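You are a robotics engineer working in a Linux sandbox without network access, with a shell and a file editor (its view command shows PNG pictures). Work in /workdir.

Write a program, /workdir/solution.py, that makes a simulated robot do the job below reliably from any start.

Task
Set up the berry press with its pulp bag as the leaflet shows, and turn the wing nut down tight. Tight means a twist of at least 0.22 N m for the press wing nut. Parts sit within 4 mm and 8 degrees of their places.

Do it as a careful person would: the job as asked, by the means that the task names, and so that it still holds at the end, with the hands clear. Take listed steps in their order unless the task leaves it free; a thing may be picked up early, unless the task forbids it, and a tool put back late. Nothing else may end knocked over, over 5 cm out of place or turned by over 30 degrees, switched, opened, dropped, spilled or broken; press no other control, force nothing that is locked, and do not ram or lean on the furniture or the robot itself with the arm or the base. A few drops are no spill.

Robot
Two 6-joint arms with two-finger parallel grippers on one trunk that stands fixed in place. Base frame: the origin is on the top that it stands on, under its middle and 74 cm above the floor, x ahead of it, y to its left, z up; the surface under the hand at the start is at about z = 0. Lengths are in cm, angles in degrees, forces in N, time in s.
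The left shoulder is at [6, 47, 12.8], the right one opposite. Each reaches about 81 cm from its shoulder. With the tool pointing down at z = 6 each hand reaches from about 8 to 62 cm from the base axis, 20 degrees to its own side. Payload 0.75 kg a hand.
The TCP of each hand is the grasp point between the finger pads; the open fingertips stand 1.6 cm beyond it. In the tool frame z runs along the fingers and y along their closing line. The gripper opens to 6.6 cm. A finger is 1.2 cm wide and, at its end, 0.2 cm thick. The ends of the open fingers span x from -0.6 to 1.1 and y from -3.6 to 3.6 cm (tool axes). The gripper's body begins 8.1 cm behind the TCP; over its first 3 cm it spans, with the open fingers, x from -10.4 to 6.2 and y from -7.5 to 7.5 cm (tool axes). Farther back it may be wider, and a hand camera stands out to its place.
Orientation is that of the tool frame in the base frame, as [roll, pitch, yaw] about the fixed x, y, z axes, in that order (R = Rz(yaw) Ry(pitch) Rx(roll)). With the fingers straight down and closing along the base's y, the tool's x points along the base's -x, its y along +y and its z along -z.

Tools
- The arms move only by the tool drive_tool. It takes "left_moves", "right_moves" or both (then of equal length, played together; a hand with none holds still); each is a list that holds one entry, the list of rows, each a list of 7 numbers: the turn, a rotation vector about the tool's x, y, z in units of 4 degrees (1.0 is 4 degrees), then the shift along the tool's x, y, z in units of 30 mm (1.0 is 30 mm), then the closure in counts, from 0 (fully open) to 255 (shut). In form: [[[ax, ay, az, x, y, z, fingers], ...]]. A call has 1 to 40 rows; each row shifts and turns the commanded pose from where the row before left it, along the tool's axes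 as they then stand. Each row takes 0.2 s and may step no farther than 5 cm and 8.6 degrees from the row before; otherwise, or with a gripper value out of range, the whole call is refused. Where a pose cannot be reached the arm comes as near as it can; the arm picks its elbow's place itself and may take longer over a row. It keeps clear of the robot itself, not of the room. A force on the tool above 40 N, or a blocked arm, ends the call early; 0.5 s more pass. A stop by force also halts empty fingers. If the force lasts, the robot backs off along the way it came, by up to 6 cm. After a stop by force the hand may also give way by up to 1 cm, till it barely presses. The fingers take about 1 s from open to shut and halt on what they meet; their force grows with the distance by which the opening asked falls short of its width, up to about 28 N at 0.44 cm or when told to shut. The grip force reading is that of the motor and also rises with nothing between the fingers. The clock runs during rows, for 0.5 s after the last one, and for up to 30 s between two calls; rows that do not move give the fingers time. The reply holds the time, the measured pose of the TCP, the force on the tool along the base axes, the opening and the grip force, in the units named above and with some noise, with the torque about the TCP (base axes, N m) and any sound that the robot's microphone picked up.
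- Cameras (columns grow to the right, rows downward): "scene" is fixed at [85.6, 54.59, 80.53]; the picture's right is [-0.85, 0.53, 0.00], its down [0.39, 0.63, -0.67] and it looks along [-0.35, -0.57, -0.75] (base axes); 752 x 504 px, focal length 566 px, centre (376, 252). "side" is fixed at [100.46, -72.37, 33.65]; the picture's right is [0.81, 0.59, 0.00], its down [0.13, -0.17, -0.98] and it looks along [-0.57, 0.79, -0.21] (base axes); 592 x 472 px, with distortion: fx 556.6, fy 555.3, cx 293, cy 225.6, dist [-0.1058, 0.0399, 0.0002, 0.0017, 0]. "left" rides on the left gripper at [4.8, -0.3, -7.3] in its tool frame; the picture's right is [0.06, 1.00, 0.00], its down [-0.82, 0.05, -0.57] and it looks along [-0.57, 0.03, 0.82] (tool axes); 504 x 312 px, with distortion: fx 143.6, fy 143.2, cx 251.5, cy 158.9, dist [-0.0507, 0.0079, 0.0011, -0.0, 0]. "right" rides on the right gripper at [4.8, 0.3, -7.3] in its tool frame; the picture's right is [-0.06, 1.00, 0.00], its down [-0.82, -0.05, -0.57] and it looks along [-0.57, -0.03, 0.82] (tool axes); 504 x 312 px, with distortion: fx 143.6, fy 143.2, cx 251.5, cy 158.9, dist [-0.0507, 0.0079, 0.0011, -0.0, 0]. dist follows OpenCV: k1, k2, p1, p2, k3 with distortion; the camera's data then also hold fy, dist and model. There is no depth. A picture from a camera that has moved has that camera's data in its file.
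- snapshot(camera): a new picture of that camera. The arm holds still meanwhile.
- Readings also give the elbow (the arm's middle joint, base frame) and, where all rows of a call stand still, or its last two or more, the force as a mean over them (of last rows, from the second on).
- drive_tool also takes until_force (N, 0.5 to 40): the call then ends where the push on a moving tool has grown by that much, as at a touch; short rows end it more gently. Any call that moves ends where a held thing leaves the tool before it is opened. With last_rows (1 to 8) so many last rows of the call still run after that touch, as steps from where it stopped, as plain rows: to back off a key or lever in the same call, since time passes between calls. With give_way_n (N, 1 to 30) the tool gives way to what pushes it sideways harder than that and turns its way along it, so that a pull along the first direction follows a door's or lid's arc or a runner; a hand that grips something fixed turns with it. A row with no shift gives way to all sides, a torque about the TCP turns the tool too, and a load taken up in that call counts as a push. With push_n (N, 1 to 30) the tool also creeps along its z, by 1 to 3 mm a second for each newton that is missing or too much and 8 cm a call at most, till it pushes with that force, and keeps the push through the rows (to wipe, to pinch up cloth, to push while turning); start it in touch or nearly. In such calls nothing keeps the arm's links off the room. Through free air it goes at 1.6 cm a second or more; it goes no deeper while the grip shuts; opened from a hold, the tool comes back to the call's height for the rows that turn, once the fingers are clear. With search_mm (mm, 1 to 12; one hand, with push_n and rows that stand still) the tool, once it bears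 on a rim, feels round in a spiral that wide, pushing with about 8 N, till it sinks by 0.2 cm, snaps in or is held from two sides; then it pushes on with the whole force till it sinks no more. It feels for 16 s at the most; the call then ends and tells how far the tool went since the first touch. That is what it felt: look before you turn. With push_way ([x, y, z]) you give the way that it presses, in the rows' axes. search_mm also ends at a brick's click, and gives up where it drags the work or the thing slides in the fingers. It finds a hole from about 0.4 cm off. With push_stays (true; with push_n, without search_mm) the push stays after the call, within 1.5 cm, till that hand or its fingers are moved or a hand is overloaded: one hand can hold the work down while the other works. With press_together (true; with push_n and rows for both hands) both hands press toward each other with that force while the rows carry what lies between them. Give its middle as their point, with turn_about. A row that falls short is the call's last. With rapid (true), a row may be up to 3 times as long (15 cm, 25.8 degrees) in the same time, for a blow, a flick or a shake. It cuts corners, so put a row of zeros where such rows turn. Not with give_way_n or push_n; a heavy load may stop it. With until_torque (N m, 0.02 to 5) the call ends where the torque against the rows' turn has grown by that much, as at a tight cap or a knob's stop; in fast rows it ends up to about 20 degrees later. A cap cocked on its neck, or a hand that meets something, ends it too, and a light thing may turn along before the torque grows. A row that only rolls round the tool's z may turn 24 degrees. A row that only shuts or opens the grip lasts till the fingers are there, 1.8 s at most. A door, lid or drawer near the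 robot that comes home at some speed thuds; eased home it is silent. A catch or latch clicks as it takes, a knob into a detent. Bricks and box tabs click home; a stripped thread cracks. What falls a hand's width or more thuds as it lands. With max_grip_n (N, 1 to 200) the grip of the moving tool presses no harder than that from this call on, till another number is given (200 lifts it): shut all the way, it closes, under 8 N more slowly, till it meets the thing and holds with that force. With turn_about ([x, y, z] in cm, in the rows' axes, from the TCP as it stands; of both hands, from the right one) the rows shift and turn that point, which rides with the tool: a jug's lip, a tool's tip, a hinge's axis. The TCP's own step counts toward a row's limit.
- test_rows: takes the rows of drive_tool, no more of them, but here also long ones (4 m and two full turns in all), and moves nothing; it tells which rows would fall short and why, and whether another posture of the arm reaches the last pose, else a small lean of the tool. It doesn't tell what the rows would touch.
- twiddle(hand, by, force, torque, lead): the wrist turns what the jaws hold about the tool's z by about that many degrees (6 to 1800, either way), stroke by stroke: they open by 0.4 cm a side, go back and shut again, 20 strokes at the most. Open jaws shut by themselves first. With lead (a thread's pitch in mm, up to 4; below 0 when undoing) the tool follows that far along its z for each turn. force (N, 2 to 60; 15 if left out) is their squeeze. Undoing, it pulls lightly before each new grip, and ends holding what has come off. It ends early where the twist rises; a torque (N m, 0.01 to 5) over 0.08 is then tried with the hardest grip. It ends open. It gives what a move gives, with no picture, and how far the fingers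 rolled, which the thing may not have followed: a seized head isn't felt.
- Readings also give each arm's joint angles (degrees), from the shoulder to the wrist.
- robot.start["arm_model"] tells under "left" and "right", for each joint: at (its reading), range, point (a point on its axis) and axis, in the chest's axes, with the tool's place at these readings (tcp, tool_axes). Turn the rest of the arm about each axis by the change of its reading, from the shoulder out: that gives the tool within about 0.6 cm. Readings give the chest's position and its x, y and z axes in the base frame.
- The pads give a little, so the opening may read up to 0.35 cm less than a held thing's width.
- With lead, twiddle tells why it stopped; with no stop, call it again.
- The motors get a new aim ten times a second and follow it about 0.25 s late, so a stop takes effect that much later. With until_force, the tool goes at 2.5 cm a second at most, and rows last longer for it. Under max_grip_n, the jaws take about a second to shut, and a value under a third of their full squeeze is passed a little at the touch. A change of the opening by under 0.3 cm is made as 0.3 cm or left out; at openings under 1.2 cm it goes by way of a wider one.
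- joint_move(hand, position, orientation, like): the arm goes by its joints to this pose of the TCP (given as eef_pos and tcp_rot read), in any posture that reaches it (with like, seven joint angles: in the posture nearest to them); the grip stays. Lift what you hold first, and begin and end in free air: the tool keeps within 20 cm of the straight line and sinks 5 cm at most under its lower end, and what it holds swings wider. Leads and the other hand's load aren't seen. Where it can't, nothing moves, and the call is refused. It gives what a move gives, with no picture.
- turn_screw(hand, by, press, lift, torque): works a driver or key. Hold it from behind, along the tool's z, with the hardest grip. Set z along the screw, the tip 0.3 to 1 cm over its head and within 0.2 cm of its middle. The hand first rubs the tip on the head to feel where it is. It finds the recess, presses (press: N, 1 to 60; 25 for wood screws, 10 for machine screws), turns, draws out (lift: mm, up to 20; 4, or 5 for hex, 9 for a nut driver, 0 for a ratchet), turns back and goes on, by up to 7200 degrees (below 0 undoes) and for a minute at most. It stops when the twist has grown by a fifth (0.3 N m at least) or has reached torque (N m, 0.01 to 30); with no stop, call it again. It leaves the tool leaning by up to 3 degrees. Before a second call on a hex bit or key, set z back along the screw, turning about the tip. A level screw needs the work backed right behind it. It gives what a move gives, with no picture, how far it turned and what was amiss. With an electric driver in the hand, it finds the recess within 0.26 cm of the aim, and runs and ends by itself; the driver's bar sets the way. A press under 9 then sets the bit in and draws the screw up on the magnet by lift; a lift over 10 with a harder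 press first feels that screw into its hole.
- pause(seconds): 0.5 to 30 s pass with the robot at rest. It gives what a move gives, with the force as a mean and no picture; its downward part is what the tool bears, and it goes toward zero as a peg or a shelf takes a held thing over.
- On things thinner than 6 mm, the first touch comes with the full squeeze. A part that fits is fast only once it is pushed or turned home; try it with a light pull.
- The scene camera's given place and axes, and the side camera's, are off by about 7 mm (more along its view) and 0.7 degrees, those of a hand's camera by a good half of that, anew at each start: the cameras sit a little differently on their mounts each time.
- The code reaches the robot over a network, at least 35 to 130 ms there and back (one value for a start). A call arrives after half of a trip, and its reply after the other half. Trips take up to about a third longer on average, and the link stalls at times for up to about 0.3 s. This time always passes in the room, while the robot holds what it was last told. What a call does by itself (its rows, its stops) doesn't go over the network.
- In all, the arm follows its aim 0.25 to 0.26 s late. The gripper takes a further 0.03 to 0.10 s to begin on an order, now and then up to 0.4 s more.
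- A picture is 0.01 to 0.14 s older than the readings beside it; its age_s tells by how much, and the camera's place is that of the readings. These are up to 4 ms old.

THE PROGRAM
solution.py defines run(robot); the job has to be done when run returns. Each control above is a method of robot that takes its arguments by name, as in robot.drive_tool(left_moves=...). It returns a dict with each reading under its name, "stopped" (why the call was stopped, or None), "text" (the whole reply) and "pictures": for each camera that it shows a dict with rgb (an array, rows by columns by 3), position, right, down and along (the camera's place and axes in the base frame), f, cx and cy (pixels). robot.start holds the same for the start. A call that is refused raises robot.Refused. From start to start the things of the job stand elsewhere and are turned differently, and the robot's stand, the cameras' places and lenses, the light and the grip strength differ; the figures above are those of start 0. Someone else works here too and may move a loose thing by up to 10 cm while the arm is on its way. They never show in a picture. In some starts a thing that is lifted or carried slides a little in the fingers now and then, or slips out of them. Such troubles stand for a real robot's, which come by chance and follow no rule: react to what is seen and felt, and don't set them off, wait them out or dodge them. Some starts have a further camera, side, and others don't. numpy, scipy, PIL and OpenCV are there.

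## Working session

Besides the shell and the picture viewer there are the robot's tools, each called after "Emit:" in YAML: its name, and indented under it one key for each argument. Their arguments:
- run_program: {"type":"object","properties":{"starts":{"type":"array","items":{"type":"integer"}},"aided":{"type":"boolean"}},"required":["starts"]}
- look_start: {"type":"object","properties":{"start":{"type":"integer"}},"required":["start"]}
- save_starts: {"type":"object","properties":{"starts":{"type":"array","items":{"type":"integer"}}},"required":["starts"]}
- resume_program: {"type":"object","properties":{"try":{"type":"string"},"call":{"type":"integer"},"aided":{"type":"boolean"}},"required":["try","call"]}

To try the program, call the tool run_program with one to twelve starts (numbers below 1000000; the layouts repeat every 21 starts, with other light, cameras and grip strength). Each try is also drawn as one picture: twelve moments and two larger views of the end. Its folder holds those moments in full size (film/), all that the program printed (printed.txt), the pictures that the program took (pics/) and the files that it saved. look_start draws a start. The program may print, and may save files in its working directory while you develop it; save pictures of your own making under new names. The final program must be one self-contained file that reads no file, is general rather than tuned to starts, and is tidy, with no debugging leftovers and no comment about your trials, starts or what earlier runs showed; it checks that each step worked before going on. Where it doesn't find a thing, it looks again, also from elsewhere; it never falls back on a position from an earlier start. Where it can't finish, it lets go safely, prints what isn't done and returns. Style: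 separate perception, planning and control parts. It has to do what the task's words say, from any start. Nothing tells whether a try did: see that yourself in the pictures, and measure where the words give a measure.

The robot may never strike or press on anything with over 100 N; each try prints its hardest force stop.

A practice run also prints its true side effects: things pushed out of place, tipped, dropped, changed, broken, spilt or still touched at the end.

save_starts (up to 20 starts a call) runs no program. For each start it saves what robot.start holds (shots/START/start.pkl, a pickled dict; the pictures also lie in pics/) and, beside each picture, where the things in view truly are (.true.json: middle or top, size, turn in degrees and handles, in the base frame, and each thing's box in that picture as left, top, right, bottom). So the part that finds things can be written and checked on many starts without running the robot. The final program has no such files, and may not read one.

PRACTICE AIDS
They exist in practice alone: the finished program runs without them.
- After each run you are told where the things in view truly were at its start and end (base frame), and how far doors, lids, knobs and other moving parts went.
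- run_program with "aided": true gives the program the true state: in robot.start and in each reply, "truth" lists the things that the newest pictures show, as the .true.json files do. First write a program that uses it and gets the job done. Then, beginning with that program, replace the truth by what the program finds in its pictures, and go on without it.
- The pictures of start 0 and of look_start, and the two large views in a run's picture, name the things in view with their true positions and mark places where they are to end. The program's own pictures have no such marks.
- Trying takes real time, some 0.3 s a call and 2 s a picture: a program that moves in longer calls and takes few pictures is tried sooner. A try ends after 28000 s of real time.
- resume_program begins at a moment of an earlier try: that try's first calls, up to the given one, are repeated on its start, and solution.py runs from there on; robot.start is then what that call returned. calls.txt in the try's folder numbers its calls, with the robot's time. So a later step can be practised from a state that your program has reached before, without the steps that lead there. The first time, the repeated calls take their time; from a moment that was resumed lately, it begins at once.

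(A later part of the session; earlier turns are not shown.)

```bash
cd /workdir && cat src/a0_geometry.py src/a1_kit.py src/b0_belief.py
```

```text
"""Assemble the berry press and tighten its wing nut.

Geometry    poses, the shapes of the kit, the arms' kinematics
Perception  one Kalman filter for arms, cameras and parts, fed by edges in the pictures
Planning    grips and routes that are in reach and keep clear of everything
Control     servoing of the soft joints, and the guarded moves built on it
Task        the leaflet's steps, each one checked and repeated where needed
"""
import itertools
from collections import Counter, namedtuple
from contextlib import suppress
from dataclasses import dataclass
from functools import lru_cache, partial, reduce

import cv2
import numpy as np
from scipy.spatial import cKDTree
from scipy.spatial.transform import Rotation

# =============================================================================
# Geometry: poses are 4 x 4 matrices, lengths are cm
# =============================================================================

UP = np.array([0.0, 0.0, 1.0])
DOWN = np.diag([-1.0, 1.0, -1.0])
SAME = np.eye(4)


def rot(axis, degrees):
    c, s = np.cos(np.radians(degrees)), np.sin(np.radians(degrees))
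    if axis == "x":
        return np.array([[1, 0, 0], [0, c, -s], [0, s, c]])
    if axis == "y":
        return np.array([[c, 0, s], [0, 1, 0], [-s, 0, c]])
    return np.array([[c, -s, 0], [s, c, 0], [0, 0, 1]])


def pose(position=(0, 0, 0), axes=SAME[:3, :3]):
    T = np.eye(4)
    T[:3, :3], T[:3, 3] = axes, position
    return T


def turn(axis, degrees):
    return pose(axes=rot(axis, degrees))


def flat_pose(x, y, z, yaw=0.0):
    return pose((x, y, z), rot("z", yaw))


def inv(T):
    return pose(-T[:3, :3].T @ T[:3, 3], T[:3, :3].T)


def apply(T, points):
    return np.asarray(points, float) @ T[:3, :3].T + T[:3, 3]


def shifted(T, shift):
    return pose(T[:3, 3] + shift, T[:3, :3])


def exp_rot(vector):
    return cv2.Rodrigues(np.asarray(vector, float))[0]


def log_rot(axes):
    return Rotation.from_matrix(axes).as_rotvec()


def moved(T, twist):
    """T shifted by twist[:3] and turned about its own origin by twist[3:] (outer axes, rad)."""
    return pose(T[:3, 3] + twist[:3], exp_rot(twist[3:]) @ T[:3, :3])


def twist_between(A, B):
    """The twist that takes pose A to pose B."""
    return np.r_[B[:3, 3] - A[:3, 3], log_rot(B[:3, :3] @ A[:3, :3].T)]


def gap_between(A, B):
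    """How far two poses are apart: (cm, degrees)."""
    cosine = (np.sum(A[:3, :3] * B[:3, :3]) - 1) / 2
    return np.linalg.norm(B[:3, 3] - A[:3, 3]), np.degrees(np.arccos(np.clip(cosine, -1, 1)))


def line_between(A, B, step, angle=4.0):
    """Poses on the straight way from A (left out) to B."""
    twist, n = twist_between(A, B), int(np.max(np.divide(gap_between(A, B), (step, angle)))) + 1
    return [moved(A, twist * k / n) for k in range(1, n + 1)]


def swung(T, centre, degrees):
    """T turned about the upright axis through a point."""
    return pose(centre, rot("z", degrees)) @ shifted(T, -np.asarray(centre))


def unit(vectors):
    vectors = np.asarray(vectors, float)
    return vectors / (np.linalg.norm(vectors, axis=-1, keepdims=True) + 1e-12)


def heading(vector):
    return np.degrees(np.arctan2(vector[1], vector[0]))


def yaw_of(T):
    return heading(T[:3, 0])


def tilt_of(T):
    return np.degrees(np.arccos(np.clip(T[2, 2], -1, 1)))


def wrap(degrees, period=360.0):
    return (degrees + period / 2) % period - period / 2


def lean_axes(towards, lean):
    """Tool axes with the fingers leaning by `lean` from straight down towards a heading."""
    return rot("z", towards) @ rot("y", -lean) @ DOWN


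def triangulate(outline):
    """Ear clipping of a simple anticlockwise polygon."""
    def bend(a, b, c):
        return (b[0] - a[0]) * (c[1] - a[1]) - (b[1] - a[1]) * (c[0] - a[0])

    def is_ear(ear):
        a, b, c = (outline[i] for i in ear)
        return bend(a, b, c) > 1e-9 and not any(
            min(bend(a, b, outline[i]), bend(b, c, outline[i]), bend(c, a, outline[i])) > -1e-9
            for i in left if i not in ear)

    left, triangles = list(range(len(outline))), []
    while len(left) > 2:
        triangles.append(next(filter(is_ear, ((left[k - 2], left[k - 1], left[k]) for k in range(len(left))))))
        left.remove(triangles[-1][1])
    return triangles


def outline_distance(outline, u, v):
    """Signed distance of flat points from a polygon."""
    corners = np.asarray(outline, float)
    su, sv = (np.roll(corners, -1, 0) - corners).T
    du, dv = u[:, None] - corners[:, 0], v[:, None] - corners[:, 1]
    along = np.clip((du * su + dv * sv) / (su * su + sv * sv), 0, 1)
    crossings = (((dv < 0) != (dv < sv)) & ((su * dv > sv * du) == (sv > 0))).sum(1)
    return np.sqrt(((du - along * su) ** 2 + (dv - along * sv) ** 2).min(1)) * (1 - 2 * (crossings % 2))


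Solid = namedtuple("Solid", "points faces stuff distance")


def prism(outline, low, high, stuff, place=SAME):
    """An anticlockwise outline in xy, raised from z = low to z = high."""
    def distance(points):
        x, y, z = apply(inv(place), points).T
        side, end = outline_distance(outline, x, y), np.maximum(low - z, z - high)
        return np.hypot(np.maximum(side, 0), np.maximum(end, 0)) + np.minimum(np.maximum(side, end), 0)

    n, caps = len(outline), triangulate(outline)
    faces = [t[::-1] for t in caps] + [tuple(i + n for i in t) for t in caps]
    for i in range(n):
        j = (i + 1) % n
        faces += [(i, j, j + n), (i, j + n, i + n)]
    return Solid(apply(place, [(x, y, z) for z in (low, high) for x, y in outline]), np.array(faces), stuff, distance)


def box(x0, x1, y0, y1, z0, z1, stuff, place=SAME):
    return prism([(x0, y0), (x1, y0), (x1, y1), (x0, y1)], z0, z1, stuff, place)


def upright_prism(outline, y0, y1, stuff):
    """An anticlockwise outline in xz, reaching from y = y0 to y = y1."""
    return prism(outline, -y1, -y0, stuff, turn("x", 90))


def turned(profile, stuff, sides=24, place=SAME):
    """A solid of revolution about z from a closed anticlockwise (radius, z) profile."""
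    def distance(points):
        x, y, z = apply(inv(place), points).T
        return outline_distance(profile, np.hypot(x, y), z)

    angles = np.arange(sides) * 2 * np.pi / sides
    grow = 1 + (np.pi / sides) ** 2 / 3
    corners = [(grow * r * np.cos(a), grow * r * np.sin(a), z) for r, z in profile for a in angles]
    faces = []
    for i, k in itertools.product(range(len(profile)), range(sides)):
        j = (i + 1) % len(profile)
        a, b, c, d = (row * sides + (col % sides if profile[row][0] else 0)
                      for row, col in ((i, k), (i, k + 1), (j, k + 1), (j, k)))
        faces += [t for t in ((a, b, c), (a, c, d)) if len(set(t)) == 3]
    return Solid(apply(place, corners), np.array(faces), stuff, distance)


def tube(inner, outer, low, high, stuff, sides=24, place=SAME):
    return turned([(inner, low), (outer, low), (outer, high), (inner, high)], stuff, sides, place)


class Mesh:
    """Solids as triangles, with the edges that a picture can show and points spread over the skin."""

    def __init__(self, *solids, smooth=False):
        self.solids = solids
        starts = np.cumsum([0] + [len(s.points) for s in solids])
        self.points = np.vstack([s.points for s in solids])
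        self.faces = np.vstack([s.faces + k for s, k in zip(solids, starts)])
        self.stuff = np.concatenate([[s.stuff] * len(s.faces) for s in solids])
        a, b, c = self.points[self.faces].transpose(1, 0, 2)
        spans = np.cross(b - a, c - a)
        self.normals = unit(spans)
        self.offsets = (self.normals * a).sum(1)
        face_of = {(t[k - 1], t[k]): i for i, t in enumerate(self.faces.tolist()) for k in range(3)}
        edges = np.array([(i, j, f, face_of[j, i]) for (i, j), f in face_of.items() if i < j and (j, i) in face_of])
        bend = (self.normals[edges[:, 2]] * self.normals[edges[:, 3]]).sum(1)
        self.edges = edges[bend < 0.9999]
        self.sharp = bend[bend < 0.9999] < (-1 if smooth else 0.78)
        self.centre = (self.points.min(0) + self.points.max(0)) / 2
        self.half = self.points.max(0) - self.centre
        self.radius = np.linalg.norm(self.points - self.centre, axis=1).max()
        area = np.cumsum(np.linalg.norm(spans, axis=1))
        self.skin_faces = np.searchsorted(area, (np.arange(300) + 0.5) / 300 * area[-1])
        shares = np.random.default_rng(0).dirichlet([1, 1, 1], 300)
        self.skin = (self.points[self.faces[self.skin_faces]] * shares[:, :, None]).sum(1)

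    def distance(self, points):
        """Signed distance of points in the mesh's axes; a lower bound for those over 2.5 cm away."""
        result = np.linalg.norm(np.maximum(np.abs(points - self.centre) - self.half, 0), axis=1)
        near = result < 2.5
        if near.any():
            result[near] = np.min([solid.distance(points[near]) for solid in self.solids], 0)
        return result


class Linkage:
    """An arm's kinematics. Joints in degrees: waist, shoulder, elbow, forearm roll, wrist, hand roll."""

    UPPER, FOREARM, HAND = np.array([6.0, 0.0, 30.0]), 30.0, 20.0
    TOOL = pose((HAND, 0, 0), rot("y", 90))
    LOW = np.array([-170, -70, 20, -168, 12, -168])
    HIGH = np.array([170, 66, 165, 168, 122, 168])

    def __init__(self, shoulder):
        self.shoulder = np.asarray(shoulder, float)

    def links(self, q):
        return [pose(self.shoulder, rot("z", q[0])), turn("y", q[1]), pose(self.UPPER, rot("y", q[2] - 90)),
                pose((self.FOREARM, 0, 0), rot("x", q[3])), turn("y", q[4]), turn("x", q[5]) @ self.TOOL]

    def forward(self, q):
        return reduce(np.matmul, self.links(q))

    def inverse(self, T):
        """Joints for a tool pose or an array of them; beyond reach the arm comes out stretched."""
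        x, y, z = np.moveaxis(T[..., :3, 3] - self.HAND * T[..., :3, 2] - self.shoulder, -1, 0)
        upper, crank = np.linalg.norm(self.UPPER), np.arctan2(self.UPPER[0], self.UPPER[2])
        cosine = (x * x + y * y + z * z - upper ** 2 - self.FOREARM ** 2) / (2 * upper * self.FOREARM)
        bend, waist = np.arccos(np.clip(cosine, -1, 1)), np.arctan2(y, x)
        rise = np.arctan2(z, np.hypot(x, y)) + np.arctan2(np.sin(bend), upper / self.FOREARM + np.cos(bend))
        cw, sw, cp, sp = np.cos(waist), np.sin(waist), np.cos(bend - rise), np.sin(bend - rise)
        forearm = np.stack([cw * cp, sw * cp, -sp, -sw, cw, 0 * cw, cw * sp, sw * sp, cp], -1)
        M = forearm.reshape(x.shape + (3, 3)) @ T[..., :3, :3] @ self.TOOL[:3, :3].T
        return np.degrees(np.stack([waist, np.pi / 2 - crank - rise, bend + crank,
                                    np.arctan2(M[..., 1, 0], -M[..., 2, 0]), np.arccos(np.clip(M[..., 0, 0], -1, 1)),
                                    np.arctan2(M[..., 0, 1], M[..., 0, 2])], -1))

    def jacobian(self, q):
        """The tool's twist for one degree at each joint."""
        return np.column_stack([twist_between(self.forward(q), self.forward(q + step)) for step in np.eye(6)])

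    def allows(self, q, margin=0.0):
        return ((q >= self.LOW + margin) & (q <= self.HIGH - margin)).all(-1)

    def strain(self, q):
        """A cost for postures: it grows towards the joints' ends and is infinite close to them."""
        room = np.minimum(q - self.LOW, self.HIGH - q)
        cost = (np.maximum(1 - room / [20, 20, 35, 80, 25, 40], 0) ** 2).sum(-1) + np.abs(q[..., 3]) / 400
        return np.where((room > [2, 3, 8, 6, 3, 6]).all(-1), cost, np.inf)


# =============================================================================
# Geometry: the shapes of the kit and of the hands
# =============================================================================

RED, PINK, WHITE, BLACK, BRASS, BROWN, PINE, STEEL, MAT, PAPER, TABLE = range(11)

BOARD_TOP = 0.9
PAN_FLOOR, PAN_RADIUS, ROD_TOP, ROD_RADIUS = 2.8, 7.88, 16.8, 0.56
THREAD_TOP, NUT_HOME, PITCH = 16.0, 14.9, 0.175
BLOCK_GAUGE = 1.8  # the fingers read less than this across a block's width and more across its height
WIDEST, PINCH = 6.6, np.array([0.2, 0.0, 1.15])


def base_mesh():
    rim = [(PAN_RADIUS, 2.35), (PAN_RADIUS, 4.0), (7.43, 4.0), (7.43, PAN_FLOOR)]
    pan = turned([(0, 2.35), *rim, (0, PAN_FLOOR)], RED, 48)
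    feet = [box(5.8, 7.4, -0.8, 0.8, 0, 2.35, RED, turn("z", yaw)) for yaw in (30, 150, 270)]
    drain = tube(0, 0.24, 0.7, PAN_FLOOR + 0.01, STEEL, 12, turn("z", -16) @ pose((6.75, 0, 0)))
    return Mesh(pan, *feet, drain, tube(0, ROD_RADIUS, PAN_FLOOR, 7.3, RED, 16),
                tube(0, ROD_RADIUS, 7.3, ROD_TOP, STEEL, 16))


def grate_mesh():
    return Mesh(turned([(0.66, 0), (5.25, 0), (5.25, 0.53), (1.2, 0.53), (1.2, 2.55), (0.66, 2.55)], WHITE, 36))


def bag_mesh():
    upper = [(4.93, 3.3), (4.7, 3.75), (4.1, 4.0), (2.1, 4.0), (1.58, 3.75), (1.42, 3.2)]
    return Mesh(turned(upper + [(r, 4 - z) for r, z in upper[::-1]], PINK, 28), smooth=True)


def drum_mesh():
    return Mesh(tube(5.42, 6.14, 0, 6.98, PINE, 40), *(tube(6.14, 6.24, z, z + 0.9, STEEL, 40) for z in (0.75, 5.35)))


def plate_mesh():
    def arc(radius, n):
        edge = np.arcsin(0.06 / radius)
        return [(radius * np.cos(t), radius * np.sin(t)) for t in np.linspace(edge, np.pi - edge, n)]

    half = [(3.69, 0.98), (3.69, 3.17), (3.12, 3.17), (3.12, 2.58), (1.07, 2.58), (1.07, 3.17)]
    batten = upright_prism(half + [(-x, z) for x, z in half[::-1]], 1.8, 3.39, PINE)
    return Mesh(prism(arc(5.2, 19) + arc(0.75, 7)[::-1], 0, 0.98, BROWN), batten)


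def block_mesh():
    return Mesh(box(-0.88, 0.88, -4.49, 4.49, 0, 1.98, BROWN))


def yoke_mesh():
    half = [(3.2, 0.6), (3.2, 0), (3.79, 0), (3.79, 1.28)]
    return Mesh(upright_prism(half + [(-x, z) for x, z in half[::-1]], -1.79, 1.79, BLACK),
                tube(0.68, 1.28, 1.28, 2.48, BLACK))


def ring_mesh():
    return Mesh(tube(0.68, 1.58, 0, 1.0, BRASS))


def nut_mesh():
    wing = [(1.1, 0.3), (2.85, 0.3), (3.27, 0.72), (3.27, 2.55), (2.65, 2.78), (1.1, 1.85)]
    return Mesh(tube(0.65, 1.28, 0, 1.98, RED), upright_prism(wing, -0.38, 0.38, RED),
                upright_prism([(-x, z) for x, z in wing[::-1]], -0.38, 0.38, RED))


def board_mesh():
    return Mesh(box(-34, 34, -26.5, 26.5, -BOARD_TOP, 0, PINE), box(-33.45, 33.45, -25.95, 25.95, -0.5, 0.01, MAT))


def leaflet_mesh():
    sheet = [(-9.6, 0), (-9.5, 0), (5.4, 26.55), (5.3, 26.55)]
    return Mesh(prism(sheet, -21.05, 21.05, PAPER, turn("z", 90) @ turn("x", 90)),
                box(-21.05, 21.05, -9.5, 9.6, 0, 0.1, PAPER))


@dataclass(eq=False)
class Kind:
    name: str
    mesh: Mesh
    period: int           # the turn about z after which it looks the same (0: it is round)
    seats: tuple = ()     # where the leaflet puts it, in the axes of the press's base
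    tumbles: tuple = ()   # the ways it can lie on the table other than upright
    squeeze: float = 200  # the greatest grip force that it may get


SIDEWAYS = turn("x", 90)
BOARD = Kind("board", board_mesh(), 180)
LEAFLET = Kind("leaflet", leaflet_mesh(), 360)
BASE = Kind("base", base_mesh(), 0)
GRATE = Kind("grate", grate_mesh(), 0, (flat_pose(0, 0, PAN_FLOOR),))
BAG = Kind("bag", bag_mesh(), 0, (flat_pose(0, 0, 3.4),), squeeze=12)
DRUM = Kind("drum", drum_mesh(), 0, (flat_pose(0, 0, PAN_FLOOR),))
PLATE = Kind("plate", plate_mesh(), 360, (flat_pose(0, 0.06, 7.4), flat_pose(0, -0.06, 7.4, 180)))
BLOCK = Kind("block", block_mesh(), 180, (flat_pose(-2.1, 0, 10), flat_pose(2.1, 0, 10)))
YOKE = Kind("yoke", yoke_mesh(), 180, (flat_pose(0, 0, 11.4),), (SIDEWAYS,))
RING = Kind("ring", ring_mesh(), 0, (flat_pose(0, 0, 13.9),), (SIDEWAYS,))
NUT = Kind("nut", nut_mesh(), 180, tuple(flat_pose(0, 0, THREAD_TOP, yaw) for yaw in range(0, 180, 12)),
           (SIDEWAYS, turn("y", 15) @ SIDEWAYS, turn("y", -15) @ SIDEWAYS))
STEPS = (GRATE, BAG, DRUM, PLATE, BLOCK, YOKE, RING, NUT)


def misfit(kind, T, seat):
    """How far a part at T is from a seat: on the level and in height (cm), tilted and turned (degrees)."""
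    off = inv(seat) @ T
    shift = apply(off, kind.mesh.centre) - kind.mesh.centre
    spin = wrap(yaw_of(off), kind.period) if kind.period else 0.0
    return np.abs([np.hypot(*shift[:2]), shift[2], tilt_of(off), spin])


def righted(kind, T):
    """A part that is the same either way up is taken to be the right way up."""
    if kind in (BAG, DRUM, BLOCK, RING) and tilt_of(T) > 90:
        return T @ pose(2 * kind.mesh.centre * UP, rot("x", 180))
    return T


def rolled_over(T):
    """The pose of a block that lies on its next side, where it looks much the same."""
    return righted(BLOCK, T @ pose(BLOCK.mesh.centre, rot("y", 90)) @ pose(-BLOCK.mesh.centre))


FINGER_TIP = np.array([(-0.21, -0.02, 1.6), (0.81, -0.02, 1.6), (0.81, 0.01, 1.6), (-0.21, 0.01, 1.6)])
FINGER_ROOT = np.array([(-2.79, 0.69, -5.5), (1.83, 0.7, -4.3), (1.83, 3.08, -4.3), (-2.79, 3.38, -5.5)])


def finger_meshes(side):
    """A finger's wedge and its knuckle in the tool's axes, the tip's inner face at y = 0."""
    wedge = Solid(np.vstack([FINGER_TIP, FINGER_ROOT]), box(0, 1, 0, 1, 0, 1, BLACK).faces[:, ::-1], BLACK, None)
    knuckle = [tube(0, 1.1, 0.55, 2.7, BLACK, 12, pose((1.65, 0, -4.75), rot("x", -90))),
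               box(-2.6, 1.9, 0.55, 3.0, -8.1, -4.3, BLACK)]
    return [Mesh(*(s._replace(points=s.points * [1, side, 1], faces=s.faces[:, ::side]) for s in solids), smooth=True)
            for solids in ([wedge], knuckle)]


FINGERS = {side: finger_meshes(side) for side in (1, -1)}
PAD = Mesh(box(-0.6, 0.8, 0, 0.2, 0.6, 1.6, BLACK))
PALM = Mesh(box(-3.1, 3.1, -7.5, 7.5, -10.2, -8.1, BLACK), box(-10.6, -3.8, -2.3, 2.3, -14, -9.3, BLACK),
            box(-3.8, 2.3, -2.5, 2.5, -22, -10.2, BLACK))
LENS = Mesh(box(3, 6.2, -1.2, 1.2, -9.5, -7.3, BLACK))
WRISTS = {side: Mesh(box(-10.8, 1.5, -2.5, 2.5, -1.9, 1.9, BLACK), box(-9.6, -4.8, *motor, -1.9, 1.9, BLACK))
          for side, motor in (("left", (-4.7, 0)), ("right", (0, 4.7)))}
FOREARM = Mesh(box(-2, 6.3, -4.8, 4.8, -1.9, 1.9, BLACK), box(6.3, 19.2, -2, 2, -1.1, 1.1, BLACK))
UPPER_ARM = Mesh(box(-3, 3, -3.5, 3.5, -3, 33, BLACK))


# =============================================================================
# Perception: the Kalman filter
# =============================================================================

def spread(shift=0.0, angle=0.0):
    """Covariance of a twist from its standard deviations (cm and degrees, one each or one an axis)."""
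    return np.diag(np.r_[np.broadcast_to(shift, 3), np.radians(np.broadcast_to(angle, 3))] ** 2)


class Unknown:
    """A pose that is being estimated. A chain is a list of these and of plain poses, to be multiplied."""

    def __init__(self, T, slot):
        self.T, self.slot = T, slot


def pose_of(chain):
    return reduce(np.matmul, [link.T if isinstance(link, Unknown) else link for link in chain])


class Belief:
    """All unknown poses and their joint covariance."""

    def __init__(self):
        self.unknowns, self.P = [], np.zeros((0, 0))

    def add(self, T, covariance):
        unknown = Unknown(T, slice(len(self.P), len(self.P) + 6))
        self.unknowns.append(unknown)
        self.P = np.pad(self.P, (0, 6))
        self.loosen(unknown, covariance)
        return unknown

    def loosen(self, unknown, covariance, keep=1.0):
        self.P[unknown.slot] *= keep
        self.P[:, unknown.slot] *= keep
        self.P[unknown.slot, unknown.slot] += covariance

    def reset(self, unknown, T, covariance):
        unknown.T = T
        self.loosen(unknown, covariance, keep=0.0)

    def fade(self, unknown, covariance, keep):
        """Forget a part of a small correction that holds only where it was learned."""
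        unknown.T = moved(SAME, keep * twist_between(SAME, unknown.T))
        self.loosen(unknown, (1 - keep ** 2) * covariance, keep)

    def saved(self):
        return [unknown.T for unknown in self.unknowns], self.P.copy()

    def restore(self, state):
        for unknown, T in zip(self.unknowns, state[0]):
            unknown.T = T
        self.P = state[1].copy()

    def sensitivity(self, chain):
        """How the end of a chain moves (a twist about the base's origin) with each unknown."""
        A, outer = np.zeros((6, len(self.P))), SAME
        for link in chain:
            inner = outer @ pose_of([link])
            if isinstance(link, Unknown):
                x, y, z = inner[:3, 3]
                block = A[:, link.slot]
                block[:3, :3] = block[3:, 3:] = outer[:3, :3]
                block[:3, 3:] = np.array([[0, -z, y], [z, 0, -x], [-y, x, 0]]) @ outer[:3, :3]
            outer = inner
        return A

    def gain(self, A, noise):
        return np.linalg.solve(A @ self.P @ A.T + noise ** 2 * np.eye(len(A)), A @ self.P).T

    def pin(self, chain, noise):
        """Take the end of a chain to lie within some noise of its believed position, however it may be turned."""
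        A = self.sensitivity(chain)
        A = A[:3] + np.cross(A[3:].T, pose_of(chain)[:3, 3]).T
        self.P -= self.gain(A, noise) @ A @ self.P

    def steer(self, chain, turn_vector):
        """Turn the end of a chain about its own axes, by the likeliest change of the unknowns."""
        change = self.gain(self.sensitivity(chain)[3:], 0.0) @ pose_of(chain)[:3, :3] @ turn_vector
        for unknown in self.unknowns:
            unknown.T = moved(unknown.T, change[unknown.slot])
```

```bash
cd /workdir && cat src/b1_vision.py src/b2_search.py
```

```text
# =============================================================================
# Perception: pictures, colours and edges
# =============================================================================

# For each stuff, against the board's colour: the ends of its range in (log R/G, log G/B), the
# scatter about that range, and its least and greatest log brightness.
TINTS = np.array([(0.27, 0.02, 0.90, 0.06, 0.040, -9, 9),      # RED
                  (0.15, -0.05, 0.52, -0.18, 0.035, -9, 9),    # PINK
                  (-0.04, -0.03, 0.05, 0.06, 0.030, 0.15, 9),  # WHITE
                  (0.01, 0.00, 0.03, 0.01, 0.030, -9, -0.55),  # BLACK
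                  (0.10, 0.27, 0.26, 0.58, 0.035, -9, 9),      # BRASS
                  (0.16, 0.14, 0.27, 0.28, 0.025, -9, -0.1),   # BROWN
                  (0.12, 0.14, 0.24, 0.29, 0.025, -9, 9),      # PINE
                  (0.03, 0.02, 0.15, 0.06, 0.040, -9, 9),      # STEEL
                  (-0.01, -0.01, 0.00, 0.00, 0.018, -9, 0.12),  # MAT
                  (0.03, 0.04, 0.06, 0.06, 0.018, -9, 9),      # PAPER
                  (0.09, 0.14, 0.13, 0.21, 0.018, -0.4, 9)],   # TABLE
                 np.float32)
GLARE = 0.2


def likeness(tints, stuff, leniency=1.0, shade=0.0):
    """From 0 to 1: how well colours (brightness and two hues, against the board's) suit a stuff."""
    a0, b0, a1, b1, scatter, darkest, brightest = np.moveaxis(TINTS[stuff], -1, 0)
    light, a, b = tints[..., 0], tints[..., 1] - a0, tints[..., 2] - b0
    da, db = a1 - a0, b1 - b0
    along = np.clip((a * da + b * db) / (da * da + db * db), 0, 1)
    off_hue = ((a - along * da) ** 2 + (b - along * db) ** 2) / (scatter * leniency) ** 2
    off_light = np.maximum(np.maximum(darkest - shade - light, light - brightest), 0) / (0.1 * leniency ** 2)
    return np.maximum(np.exp(-0.5 * (off_hue + off_light ** 2)), ((light > GLARE) & (stuff == BRASS)) * np.float32(0.75))


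class Placed:
    """Something whose pose is the product of a chain."""

    def __init__(self, chain):
        self.chain, self.T = chain, pose_of(chain)


class Body(Placed):
    """A mesh in a picture. One that isn't traced only hides what is behind it."""

    def __init__(self, mesh, chain, traced=True, owner=None):
        super().__init__(chain)
        self.mesh, self.traced, self.owner = mesh, traced, owner


def camera_pose(picture):
    """The camera's given place; its axes are right, down and along."""
    u, _, vt = np.linalg.svd(np.column_stack([picture[axis] for axis in ("right", "down", "along")]))
    return pose(picture["position"], u @ vt)


class View(Placed):
    """One picture with its lens."""

    def __init__(self, picture, chain):
        super().__init__(chain)
        self.rgb = np.asarray(picture["rgb"], np.float32)
        self.focal = np.array([picture["f"], picture.get("fy", picture["f"])])
        self.middle = np.array([picture["cx"], picture["cy"]]) - (0 if "dist" in picture else 0.5)
        self.dist = np.array(picture.get("dist", np.zeros(5)), float)
        self.size = np.array(self.rgb.shape[1::-1])
        r, g, b = cv2.split(np.sqrt(self.rgb + 8))
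        self.channels = cv2.merge([(r + 2 * g + b) / 4, 1.2 * (r - g), 0.9 * ((r + g) / 2 - b)])
        r, g, b = cv2.split(np.log(cv2.GaussianBlur(self.rgb, (0, 0), 0.6) + 6))
        self.tints = cv2.merge([(r + g + b) / 3, r - g, g - b])

    def pixels(self, points):
        """Pixels of base frame points; those behind the camera land far outside the picture."""
        local = (points - self.T[:3, 3]) @ self.T[:3, :3]
        depth = np.maximum(local[..., 2], 1e-2)
        x, y = np.clip(local[..., 0] / depth, -6, 6), np.clip(local[..., 1] / depth, -6, 6)
        x = np.where(local[..., 2] > 0.5, x, 6)
        k1, k2, p1, p2, k3 = self.dist
        r2 = x * x + y * y
        gain = 1 + r2 * (k1 + r2 * (k2 + r2 * k3))
        bent = np.stack([x * gain + 2 * p1 * x * y + p2 * (r2 + 2 * x * x),
                         y * gain + p1 * (r2 + 2 * y * y) + 2 * p2 * x * y], -1)
        return bent * self.focal + self.middle

    def inside(self, pixels, margin=3):
        return ((pixels >= margin) & (pixels <= self.size - 1 - margin)).all(-1)

    def commonest_tint(self, points):
        """The well lit colour that most of these points have, or None if too few show it."""
        pixels = self.pixels(points)
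        tints = look_up(self.tints, pixels[None])[0][self.inside(pixels)]
        tints = tints[(np.abs(tints[:, 1:]) < 0.12).all(1) & (tints[:, 0] < np.log(252))]
        if len(tints) < 25:
            return None
        alike = np.linalg.norm(tints[:, None, 1:] - tints[None, :, 1:], axis=2) < 0.015
        tints = tints[alike[alike.sum(1).argmax()]]
        return np.r_[np.percentile(tints[:, 0], 75), np.median(tints[:, 1:], 0)].astype(np.float32)


def look_up(image, pixels):
    """Bilinear samples of an image at an (n, m, 2) array of pixels."""
    return cv2.remap(image, pixels.astype(np.float32), None, cv2.INTER_LINEAR, borderMode=cv2.BORDER_REPLICATE)


def hidden(eye, points, bodies, slack=0.12):
    """Which points lie behind a body, seen from eye."""
    result = np.zeros(len(points), bool)
    rays = points - eye
    lengths = np.linalg.norm(rays, axis=1)
    ends = rays * (1 - slack / lengths[:, None])
    for body in bodies:
        mesh, axes = body.mesh, body.T[:3, :3]
        middle = apply(body.T, mesh.centre) - eye
        nearest = np.clip(rays @ middle / lengths ** 2, 0, 1)[:, None] * rays - middle
        near = np.flatnonzero(((nearest ** 2).sum(1) < mesh.radius ** 2) & ~result)
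        if len(near):
            local_eye = (eye - body.T[:3, 3]) @ axes
            facing = mesh.normals @ local_eye - mesh.offsets > 1e-3
            corners = mesh.points[mesh.faces[facing]] - local_eye
            solver = np.linalg.inv(corners.transpose(0, 2, 1)).astype(np.float32)
            local = (ends[near] @ axes).astype(np.float32)
            a, b, c = (local @ solver[:, k].T for k in range(3))
            result[near] = ((np.minimum(np.minimum(a, b), c) > 0) & (a + b + c > 1)).any(1)
    return result


class Outline:
    """Points on the edges of one body that one view shows, and what the picture has there."""

    def __init__(self, view, body, bodies, spacing=2.0, most=320):
        self.view, self.body = view, body
        mesh, eye = body.mesh, view.T[:3, 3]
        facing = mesh.normals @ apply(inv(body.T), eye) > mesh.offsets
        one, other = facing[mesh.edges[:, 2]], facing[mesh.edges[:, 3]]
        drawn = (one != other) | (mesh.sharp & one)
        edges = np.where(one[:, None], mesh.edges, mesh.edges[:, [1, 0, 3, 2]])[drawn]
        starts, ends = mesh.points[edges[:, 0]], mesh.points[edges[:, 1]]
        a, b = (unit(apply(body.T, p) - eye) for p in (starts, ends))
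        total = np.r_[0, np.cumsum(np.linalg.norm(a - b, axis=1) * view.focal[0])]
        step = max(spacing, total[-1] / most)
        marks = np.arange(step / 2, total[-1], step)
        k = np.searchsorted(total, marks) - 1
        local = starts[k] + ((marks - total[k]) / np.diff(total)[k])[:, None] * (ends - starts)[k]
        points = apply(body.T, local)
        pixels = view.pixels(points)
        tangents = unit(view.pixels(points + 0.02 * unit(ends - starts)[k] @ body.T[:3, :3].T) - pixels)
        keep = view.inside(pixels)
        keep[keep] = ~hidden(eye, points[keep], bodies)
        self.local, self.pixels, self.tangents = local[keep], pixels[keep], tangents[keep]
        self.rim, self.stuff = (one != other)[drawn][k[keep]], mesh.stuff[edges[k[keep], 2]]
        self.outward = self.tangents[:, ::-1] * [-1, 1]
        self.offsets = self.strengths = self.slopes = None

    def scan(self, reach):
        """Look across each edge point for steps in the picture that have the right colour inside."""
        points = apply(self.body.T, self.local)
        self.pixels = self.view.pixels(points)
        nudged = self.view.pixels(points[:, None] + 0.01 * np.eye(3)) - self.pixels[:, None]
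        self.slopes = (nudged * self.outward[:, None]).sum(2) / 0.01
        offsets = np.arange(-reach - 1, reach + 1.01, 0.5)
        line = self.pixels[:, None] + offsets[:, None] * self.outward[:, None]
        colours = sum(look_up(self.view.channels, line + side * self.tangents[:, None]) for side in (-1, 0, 1)) / 3
        slope = np.linalg.norm(colours[:, 2:] - colours[:, :-2], axis=2)
        before, peak, after = slope[:, :-2], slope[:, 1:-1], slope[:, 2:]
        is_step = (peak >= before) & (peak > after)
        inner = look_up(self.view.tints, line[:, 2:-2] - 1.6 * self.outward[:, None])
        suits = 0.1 + 0.9 * likeness(inner, self.stuff[:, None], 2.2, shade=1.2)
        self.offsets = offsets[2:-2] + 0.25 * (before - after) / np.minimum(before - 2 * peak + after, -1e-6) * is_step
        self.strengths = is_step * suits * peak ** 2 / (peak ** 2 + 0.4 ** 2)

    def votes(self, blur):
        """The edge points, how far outside each one the steps lie (pixels), and how much each step counts."""
        points = apply(self.body.T, self.local)
        gaps = self.offsets - ((self.view.pixels(points) - self.pixels) * self.outward).sum(1)[:, None]
        return points, gaps, self.strengths * np.exp(-0.5 * (gaps / blur) ** 2)

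    def equations(self, blur):
        """Normal equations for the body's twist against the view; errors common to all points are allowed for."""
        points, gaps, votes = self.votes(blur)
        total = votes.sum(1)
        gaps, weights = (votes * gaps).sum(1) / (total + 1e-9), total / (total + 0.25)
        J = np.column_stack([self.slopes, np.cross(points, self.slopes), self.rim, self.outward, gaps])
        M = J.T @ (J * weights[:, None]) / (0.8 + 0.5 * blur ** 2)
        common = M[6:9, 6:9] + np.diag(1 / np.square([0.3, 0.15, 0.15]))
        M -= M[:, 6:9] @ np.linalg.solve(common, M[6:9])
        return M[:6, :6], M[:6, 9]

    def support(self):
        """For each point, from 0 to 1: whether the picture has an edge right there."""
        return self.votes(1.0)[2].max(1)


def refresh(placed):
    for item in placed:
        item.T = pose_of(item.chain)


def trace(views, bodies):
    outlines = [Outline(view, body, bodies) for view in views for body in bodies if body.traced]
    return [outline for outline in outlines if len(outline.local) > 4]


def fit(belief, views, bodies, blurs):
    """An iterated Kalman update that draws the bodies' edges onto those in the views, coarse to fine."""
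    before, change, outlines = belief.saved()[0], np.zeros(len(belief.P)), []
    refresh(views + bodies)
    for level, blur in enumerate(blurs):
        if level % 2 == 0:
            outlines = trace(views, bodies)
        if not outlines:
            return outlines
        reach = {id(item): belief.sensitivity(item.chain) for o in outlines for item in (o.body, o.view)}
        A = np.vstack([reach[id(o.body)] - reach[id(o.view)] for o in outlines])
        PA = belief.P @ A.T
        APA, H, g = A @ PA, np.zeros((len(A), len(A))), np.zeros(len(A))
        for outline in outlines:
            outline.scan(np.ceil(2.5 * blur))
        for _ in range(3):
            for k, outline in enumerate(outlines):
                rows = slice(6 * k, 6 * k + 6)
                H[rows, rows], g[rows] = outline.equations(blur)
            gain = PA @ np.linalg.inv(np.eye(len(A)) + H @ APA)
            change += 1.3 * (gain @ (g + H @ (A @ change)) - change)
            for unknown, T in zip(belief.unknowns, before):
                unknown.T = moved(T, change[unknown.slot])
            refresh(views + bodies)
    P = belief.P - gain @ H @ PA.T
    belief.P = (P + P.T) / 2
    return outlines


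# =============================================================================
# Perception: first guesses for things that may be anywhere
# =============================================================================

CELL = 0.5
TABLE_GRID = np.stack(np.meshgrid(np.arange(-10, 95, CELL), np.arange(-65, 65, CELL), [0.0], indexing="ij"), -1)[:, :, 0]


def from_above(view, image, height):
    """An image of the view, laid out on the table's grid at some height."""
    pixels = view.pixels(TABLE_GRID + height * UP)
    return look_up(image, pixels) * view.inside(pixels).astype(np.float32)


def unexplained(view, bodies):
    """An image that is 0 where these bodies are and 1 elsewhere."""
    mask = np.ones(view.rgb.shape[:2], np.uint8)
    for body in bodies:
        points = apply(body.T, body.mesh.points)
        ahead = (points - view.T[:3, 3]) @ view.T[:3, 2] > 0.5
        pixels = np.clip(view.pixels(points), -9999, 9999).round().astype(np.int32)
        for face in body.mesh.faces[ahead[body.mesh.faces].all(1)]:
            cv2.fillConvexPoly(mask, pixels[face], 0)
    return mask.astype(np.float32)


def guess_mount(view, outlines):
    """How far a hand's camera is shifted in its own axes: the fingers' outlines are darker inside than outside."""
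    points, outward = np.vstack([apply(o.body.T, o.local) for o in outlines]), np.vstack([o.outward for o in outlines])
    shifts = np.mgrid[-1.2:1.21:0.1, -1.3:1.31:0.1, -3:3.01:0.15].reshape(3, -1).T
    pixels, light = view.pixels(points - (shifts @ view.T[:3, :3].T)[:, None]), view.tints[..., 0]
    contrast = look_up(light, pixels + 2 * outward) - look_up(light, pixels - 2 * outward)
    return shifts[np.tanh(2 * contrast).mean(1).argmax()]


def guess_board(view):
    """The board's pose: a rectangle with its own colour inside the edge and wood outside."""
    mat, wood = (from_above(view, likeness(view.tints, stuff, 1.3), BOARD_TOP) for stuff in (MAT, PINE))
    offsets = np.stack(np.meshgrid(*[np.arange(-46, 46.1, CELL)] * 2, indexing="ij"), -1)
    guesses = []
    for yaw in range(0, 180, 2):
        beyond = (np.abs(offsets @ rot("z", yaw)[:2, :2]) - BOARD.mesh.half[:2] + 0.5).max(-1)
        kernel = (-np.sign(beyond) * (np.abs(beyond) < 2)).astype(np.float32)
        score = cv2.filter2D(mat - wood, -1, kernel, borderType=cv2.BORDER_CONSTANT)
        guesses.append((score.max(), *TABLE_GRID.reshape(-1, 3)[score.argmax(), :2], BOARD_TOP, yaw))
    return flat_pose(*max(guesses)[1:])


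def guess_leaflet(view, board):
    """The pose of the leaflet, which faces away from the robot: paper inside its face's edges and none outside."""
    paper = cv2.GaussianBlur(likeness(view.tints, PAPER) * np.exp(np.minimum(view.tints[..., 0], 0))
                             - likeness(view.tints, MAT), (0, 0), 2)
    corners = LEAFLET.mesh.points[[0, 4, 7, 3]]
    sides = np.roll(corners, -1, 0) - corners
    edge = (corners + np.linspace(0.04, 0.96, 10)[:, None, None] * sides).reshape(-1, 3)
    inwards = np.tile(unit(np.roll(sides, -1, 0)), (10, 1))
    spots = apply(board, [(x, y, 0) for x in range(-16, 17) for y in range(-5, 32)])
    guesses = []
    for yaw in yaw_of(board) + np.arange(-30, 31, 3):
        inner, outer = (view.pixels(spots[:, None] + (edge + way * inwards) @ rot("z", yaw).T) for way in (1.3, -1.3))
        score = ((look_up(paper, inner) - look_up(paper, outer)) * view.inside(outer)).sum(1)
        guesses.append((score.max(), *spots[score.argmax()], yaw))
    return flat_pose(*max(guesses)[1:])


def past_edge(board, points):
    """How far points lie outside the board (negative on it), and the way out."""
    local = apply(inv(board), points)[..., :2]
    beyond = np.abs(local) - BOARD.mesh.half[:2]
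    return beyond.max(-1), (np.sign(local) * (beyond == beyond.max(-1, keepdims=True))) @ board[:3, :2].T


def guess_table(view, board):
    """The cells of the grid that are on the table top and not far from the board."""
    beyond = past_edge(board, TABLE_GRID)[0]
    top = (cv2.blur(from_above(view, likeness(view.tints, TABLE, 2), 0), (3, 3)) > 0.5) | (beyond < 1)
    labels = cv2.connectedComponents(cv2.morphologyEx(top.astype(np.uint8), cv2.MORPH_OPEN, np.ones((5, 5))))[1]
    hull = cv2.convexHull(np.argwhere(labels.T == labels.flat[beyond.argmin()]).astype(np.int32))
    beside = apply(inv(board), TABLE_GRID)[..., 1] > -BOARD.mesh.half[1]
    return ((cv2.fillConvexPoly(np.zeros(top.shape, np.uint8), hull, 1) > 0) | beside) & (beyond < 22)


def at_rest(mesh, T, board):
    """The pose in which a thing comes to lie: on the board, on the table or tipped over the board's edge."""
    centre = apply(T, mesh.centre)
    beyond, way_out = past_edge(board, centre)
    if mesh is BASE.mesh:
        return shifted(T, (BOARD_TOP * (beyond < 0) - T[2, 3]) * UP)
    poses = []
    for tip in range(0, 31, 2) if 0 < beyond < mesh.radius else [0]:
        tipped = pose(centre, exp_rot(np.radians(tip) * np.cross(UP, way_out))) @ shifted(T, -centre)
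        points = apply(tipped, np.vstack([mesh.points, mesh.skin]))
        poses.append(shifted(tipped, (BOARD_TOP * (past_edge(board, points)[0] < 0) - points[:, 2]).max() * UP))
    return min(poses, key=lambda T: apply(T, mesh.centre)[2])


def peaks(score, apart, count):
    """The table cells with the highest scores, some way apart."""
    score, found = score.copy(), []
    while len(found) < count and score.max() > 0.03:
        found.append(TABLE_GRID.reshape(-1, 3)[score.argmax()])
        score[np.linalg.norm(TABLE_GRID - found[-1], axis=-1) < apart] = 0
    return found


def template(view, mesh, T):
    """Pixels on a mesh with their shares of it, and pixels just outside it."""
    points = apply(T, mesh.skin)
    shares = (unit(view.T[:3, 3] - points) * (mesh.normals[mesh.skin_faces] @ T[:3, :3].T)).sum(1)
    hull = cv2.convexHull(view.pixels(apply(T, mesh.points)).astype(np.float32))[:, 0]
    sides = np.roll(hull, -1, 0) - hull
    total = np.r_[0, np.cumsum(np.linalg.norm(sides, axis=1))]
    marks = (np.arange(48) + 0.5) / 48 * total[-1]
    k = np.searchsorted(total, marks) - 1
    around = hull[k] + (marks - total[k])[:, None] * unit(sides[k])
    return view.pixels(points[shares > 0]), shares[shares > 0], around + unit(sides[k])[:, ::-1] * [2.5, -2.5]


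def distinct(kind, poses):
    """The poses of a part, without those in which it looks much as in an earlier one."""
    chosen = []
    for T in poses:
        if all((misfit(kind, T, earlier) > (1.2, 1.2, 20, 20)).any() for earlier in chosen):
            chosen.append(T)
    return chosen


def colour_of(view, mesh):
    """An image of how well each pixel suits a mesh."""
    colour = np.max([likeness(view.tints, stuff) for stuff in set(mesh.stuff) - {STEEL}], 0)
    return colour * (1 - 0.8 * likeness(view.tints, TABLE))


def guess_poses(view, free, kind, rests, board, table, count=5):
    """The likeliest poses of a part by colour: its own inside its outline, and not around it."""
    mesh = kind.mesh
    layers = cv2.merge([colour_of(view, mesh) * free, free])
    height = BOARD_TOP + np.median(mesh.skin[:, 2])
    plan, size = from_above(view, layers[..., 0], height) * table, np.sort(mesh.half)[:2].mean() / CELL
    plan = cv2.GaussianBlur(plan, (0, 0), 0.7 * size) - 0.7 * cv2.GaussianBlur(plan, (0, 0), 2 * size)
    steps = np.linspace(-1, 1, 13) * (0.5 + 0.45 * mesh.radius)
    shifts = np.array([(x, y, 0) for x in steps for y in steps])
    guesses = []
    for spot in peaks(plan, 0.6 * mesh.radius, 2 * count):
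        for rest in rests:
            tries = []
            for yaw in range(0, (kind.period or 1) if rest is SAME else 360, 12):
                axes = rot("z", yaw + yaw_of(board)) @ rest[:3, :3]
                T = at_rest(mesh, pose(spot - axes @ mesh.centre, axes), board)
                inside, shares, around = template(view, mesh, T)
                middle = apply(T, mesh.centre)
                slide = (view.pixels(middle + shifts) - view.pixels(middle))[:, None]
                on, off = shares @ look_up(layers, inside + slide) / shares.sum(), look_up(layers, around + slide).mean(1)
                score = on[:, 0] / (0.4 + 0.6 * on[:, 1]) - 0.7 * off[:, 0]
                tries.append((score.max(), shifted(T, shifts[score.argmax()])))
            scores = np.array([score for score, _ in tries])
            guesses += itertools.compress(tries, (scores >= np.roll(scores, 1)) & (scores >= np.roll(scores, -1)))
    return distinct(kind, [T for score, T in sorted(guesses, key=lambda guess: -guess[0]) if score > 0.1])[:count]


def changed(view, earlier_views):
    """An image that is 1 where a view differs from an earlier one from the same place, if there is one."""
    for earlier in earlier_views:
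        if np.less(gap_between(view.T, earlier.T), (1.5, 1.5)).all():
            light = [np.ascontiguousarray(v.tints[..., 0]) for v in (earlier, view)]
            slide = np.column_stack([np.eye(2), cv2.phaseCorrelate(*light)[0]])
            before, near = cv2.warpAffine(earlier.tints, slide, light[0].shape[::-1]), np.ones((3, 3))
            excess = np.maximum(view.tints - cv2.dilate(before, near), cv2.erode(before, near) - view.tints)
            differs = (excess > (0.15, 0.05, 0.05)).any(2).astype(np.float32)
            return np.clip(3 * cv2.GaussianBlur(differs, (0, 0), 1.5) - 0.3, 0, 1)
    return np.float32(0)


def guess_fallen(views, frees, kind, table, count=30):
    """The likeliest poses of a part that may lie on anything and in any way: random ones, bettered by trial."""
    mesh, random = kind.mesh, np.random.default_rng(0)
    skin, normals = mesh.skin[::3] - mesh.centre, mesh.normals[mesh.skin_faces[::3]]
    layers = [cv2.GaussianBlur((colour_of(view, mesh) - 0.2) * free - 0.1, (0, 0), 1) for view, free in zip(views, frees)]

    def score(centres, turns):
        axes, total = Rotation.from_quat(turns).as_matrix(), 0.0
        points = centres[:, None] + skin @ axes.transpose(0, 2, 1)
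        for view, layer in zip(views, layers):
            facing = np.maximum((unit(view.T[:3, 3] - centres)[:, None] @ axes)[:, 0] @ normals.T, 0)
            pixels = view.pixels(points)
            total += (look_up(layer, pixels) * view.inside(pixels) * facing).mean(1)
        return total + np.minimum(points[..., 2], 0).mean(1)

    def climb(centres, turns, sizes):
        scores = score(centres, turns)
        for size in sizes:
            tried = random.normal(centres, size), unit(random.normal(turns, 0.25 * size))
            gains = score(*tried) - scores
            centres[gains > 0], turns[gains > 0] = tried[0][gains > 0], tried[1][gains > 0]
            scores += np.maximum(gains, 0)
        return centres[np.argsort(-scores)], turns[np.argsort(-scores)]

    n = 30000
    centres = random.choice(TABLE_GRID[table], n) + np.outer(1 + ROD_TOP * random.random(n) ** 2, UP)
    turns = unit(random.normal(0, [(1, 1, 1, 1), (0.2, 0.2, 1, 1)], (n // 2, 2, 4)).reshape(n, 4))
    spots = climb(climb(centres, turns.copy(), ())[0][:400], turns[:400].copy(), np.full(12, 0.8))[0][:40]
    centres, turns = climb(np.repeat(spots, 10, 0), turns[:400], np.geomspace(0.6, 0.1, 60))
    axes = Rotation.from_quat(turns).as_matrix()
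    return distinct(kind, [righted(kind, pose(*guess) @ pose(-mesh.centre)) for guess in zip(centres, axes)])[:count]
```

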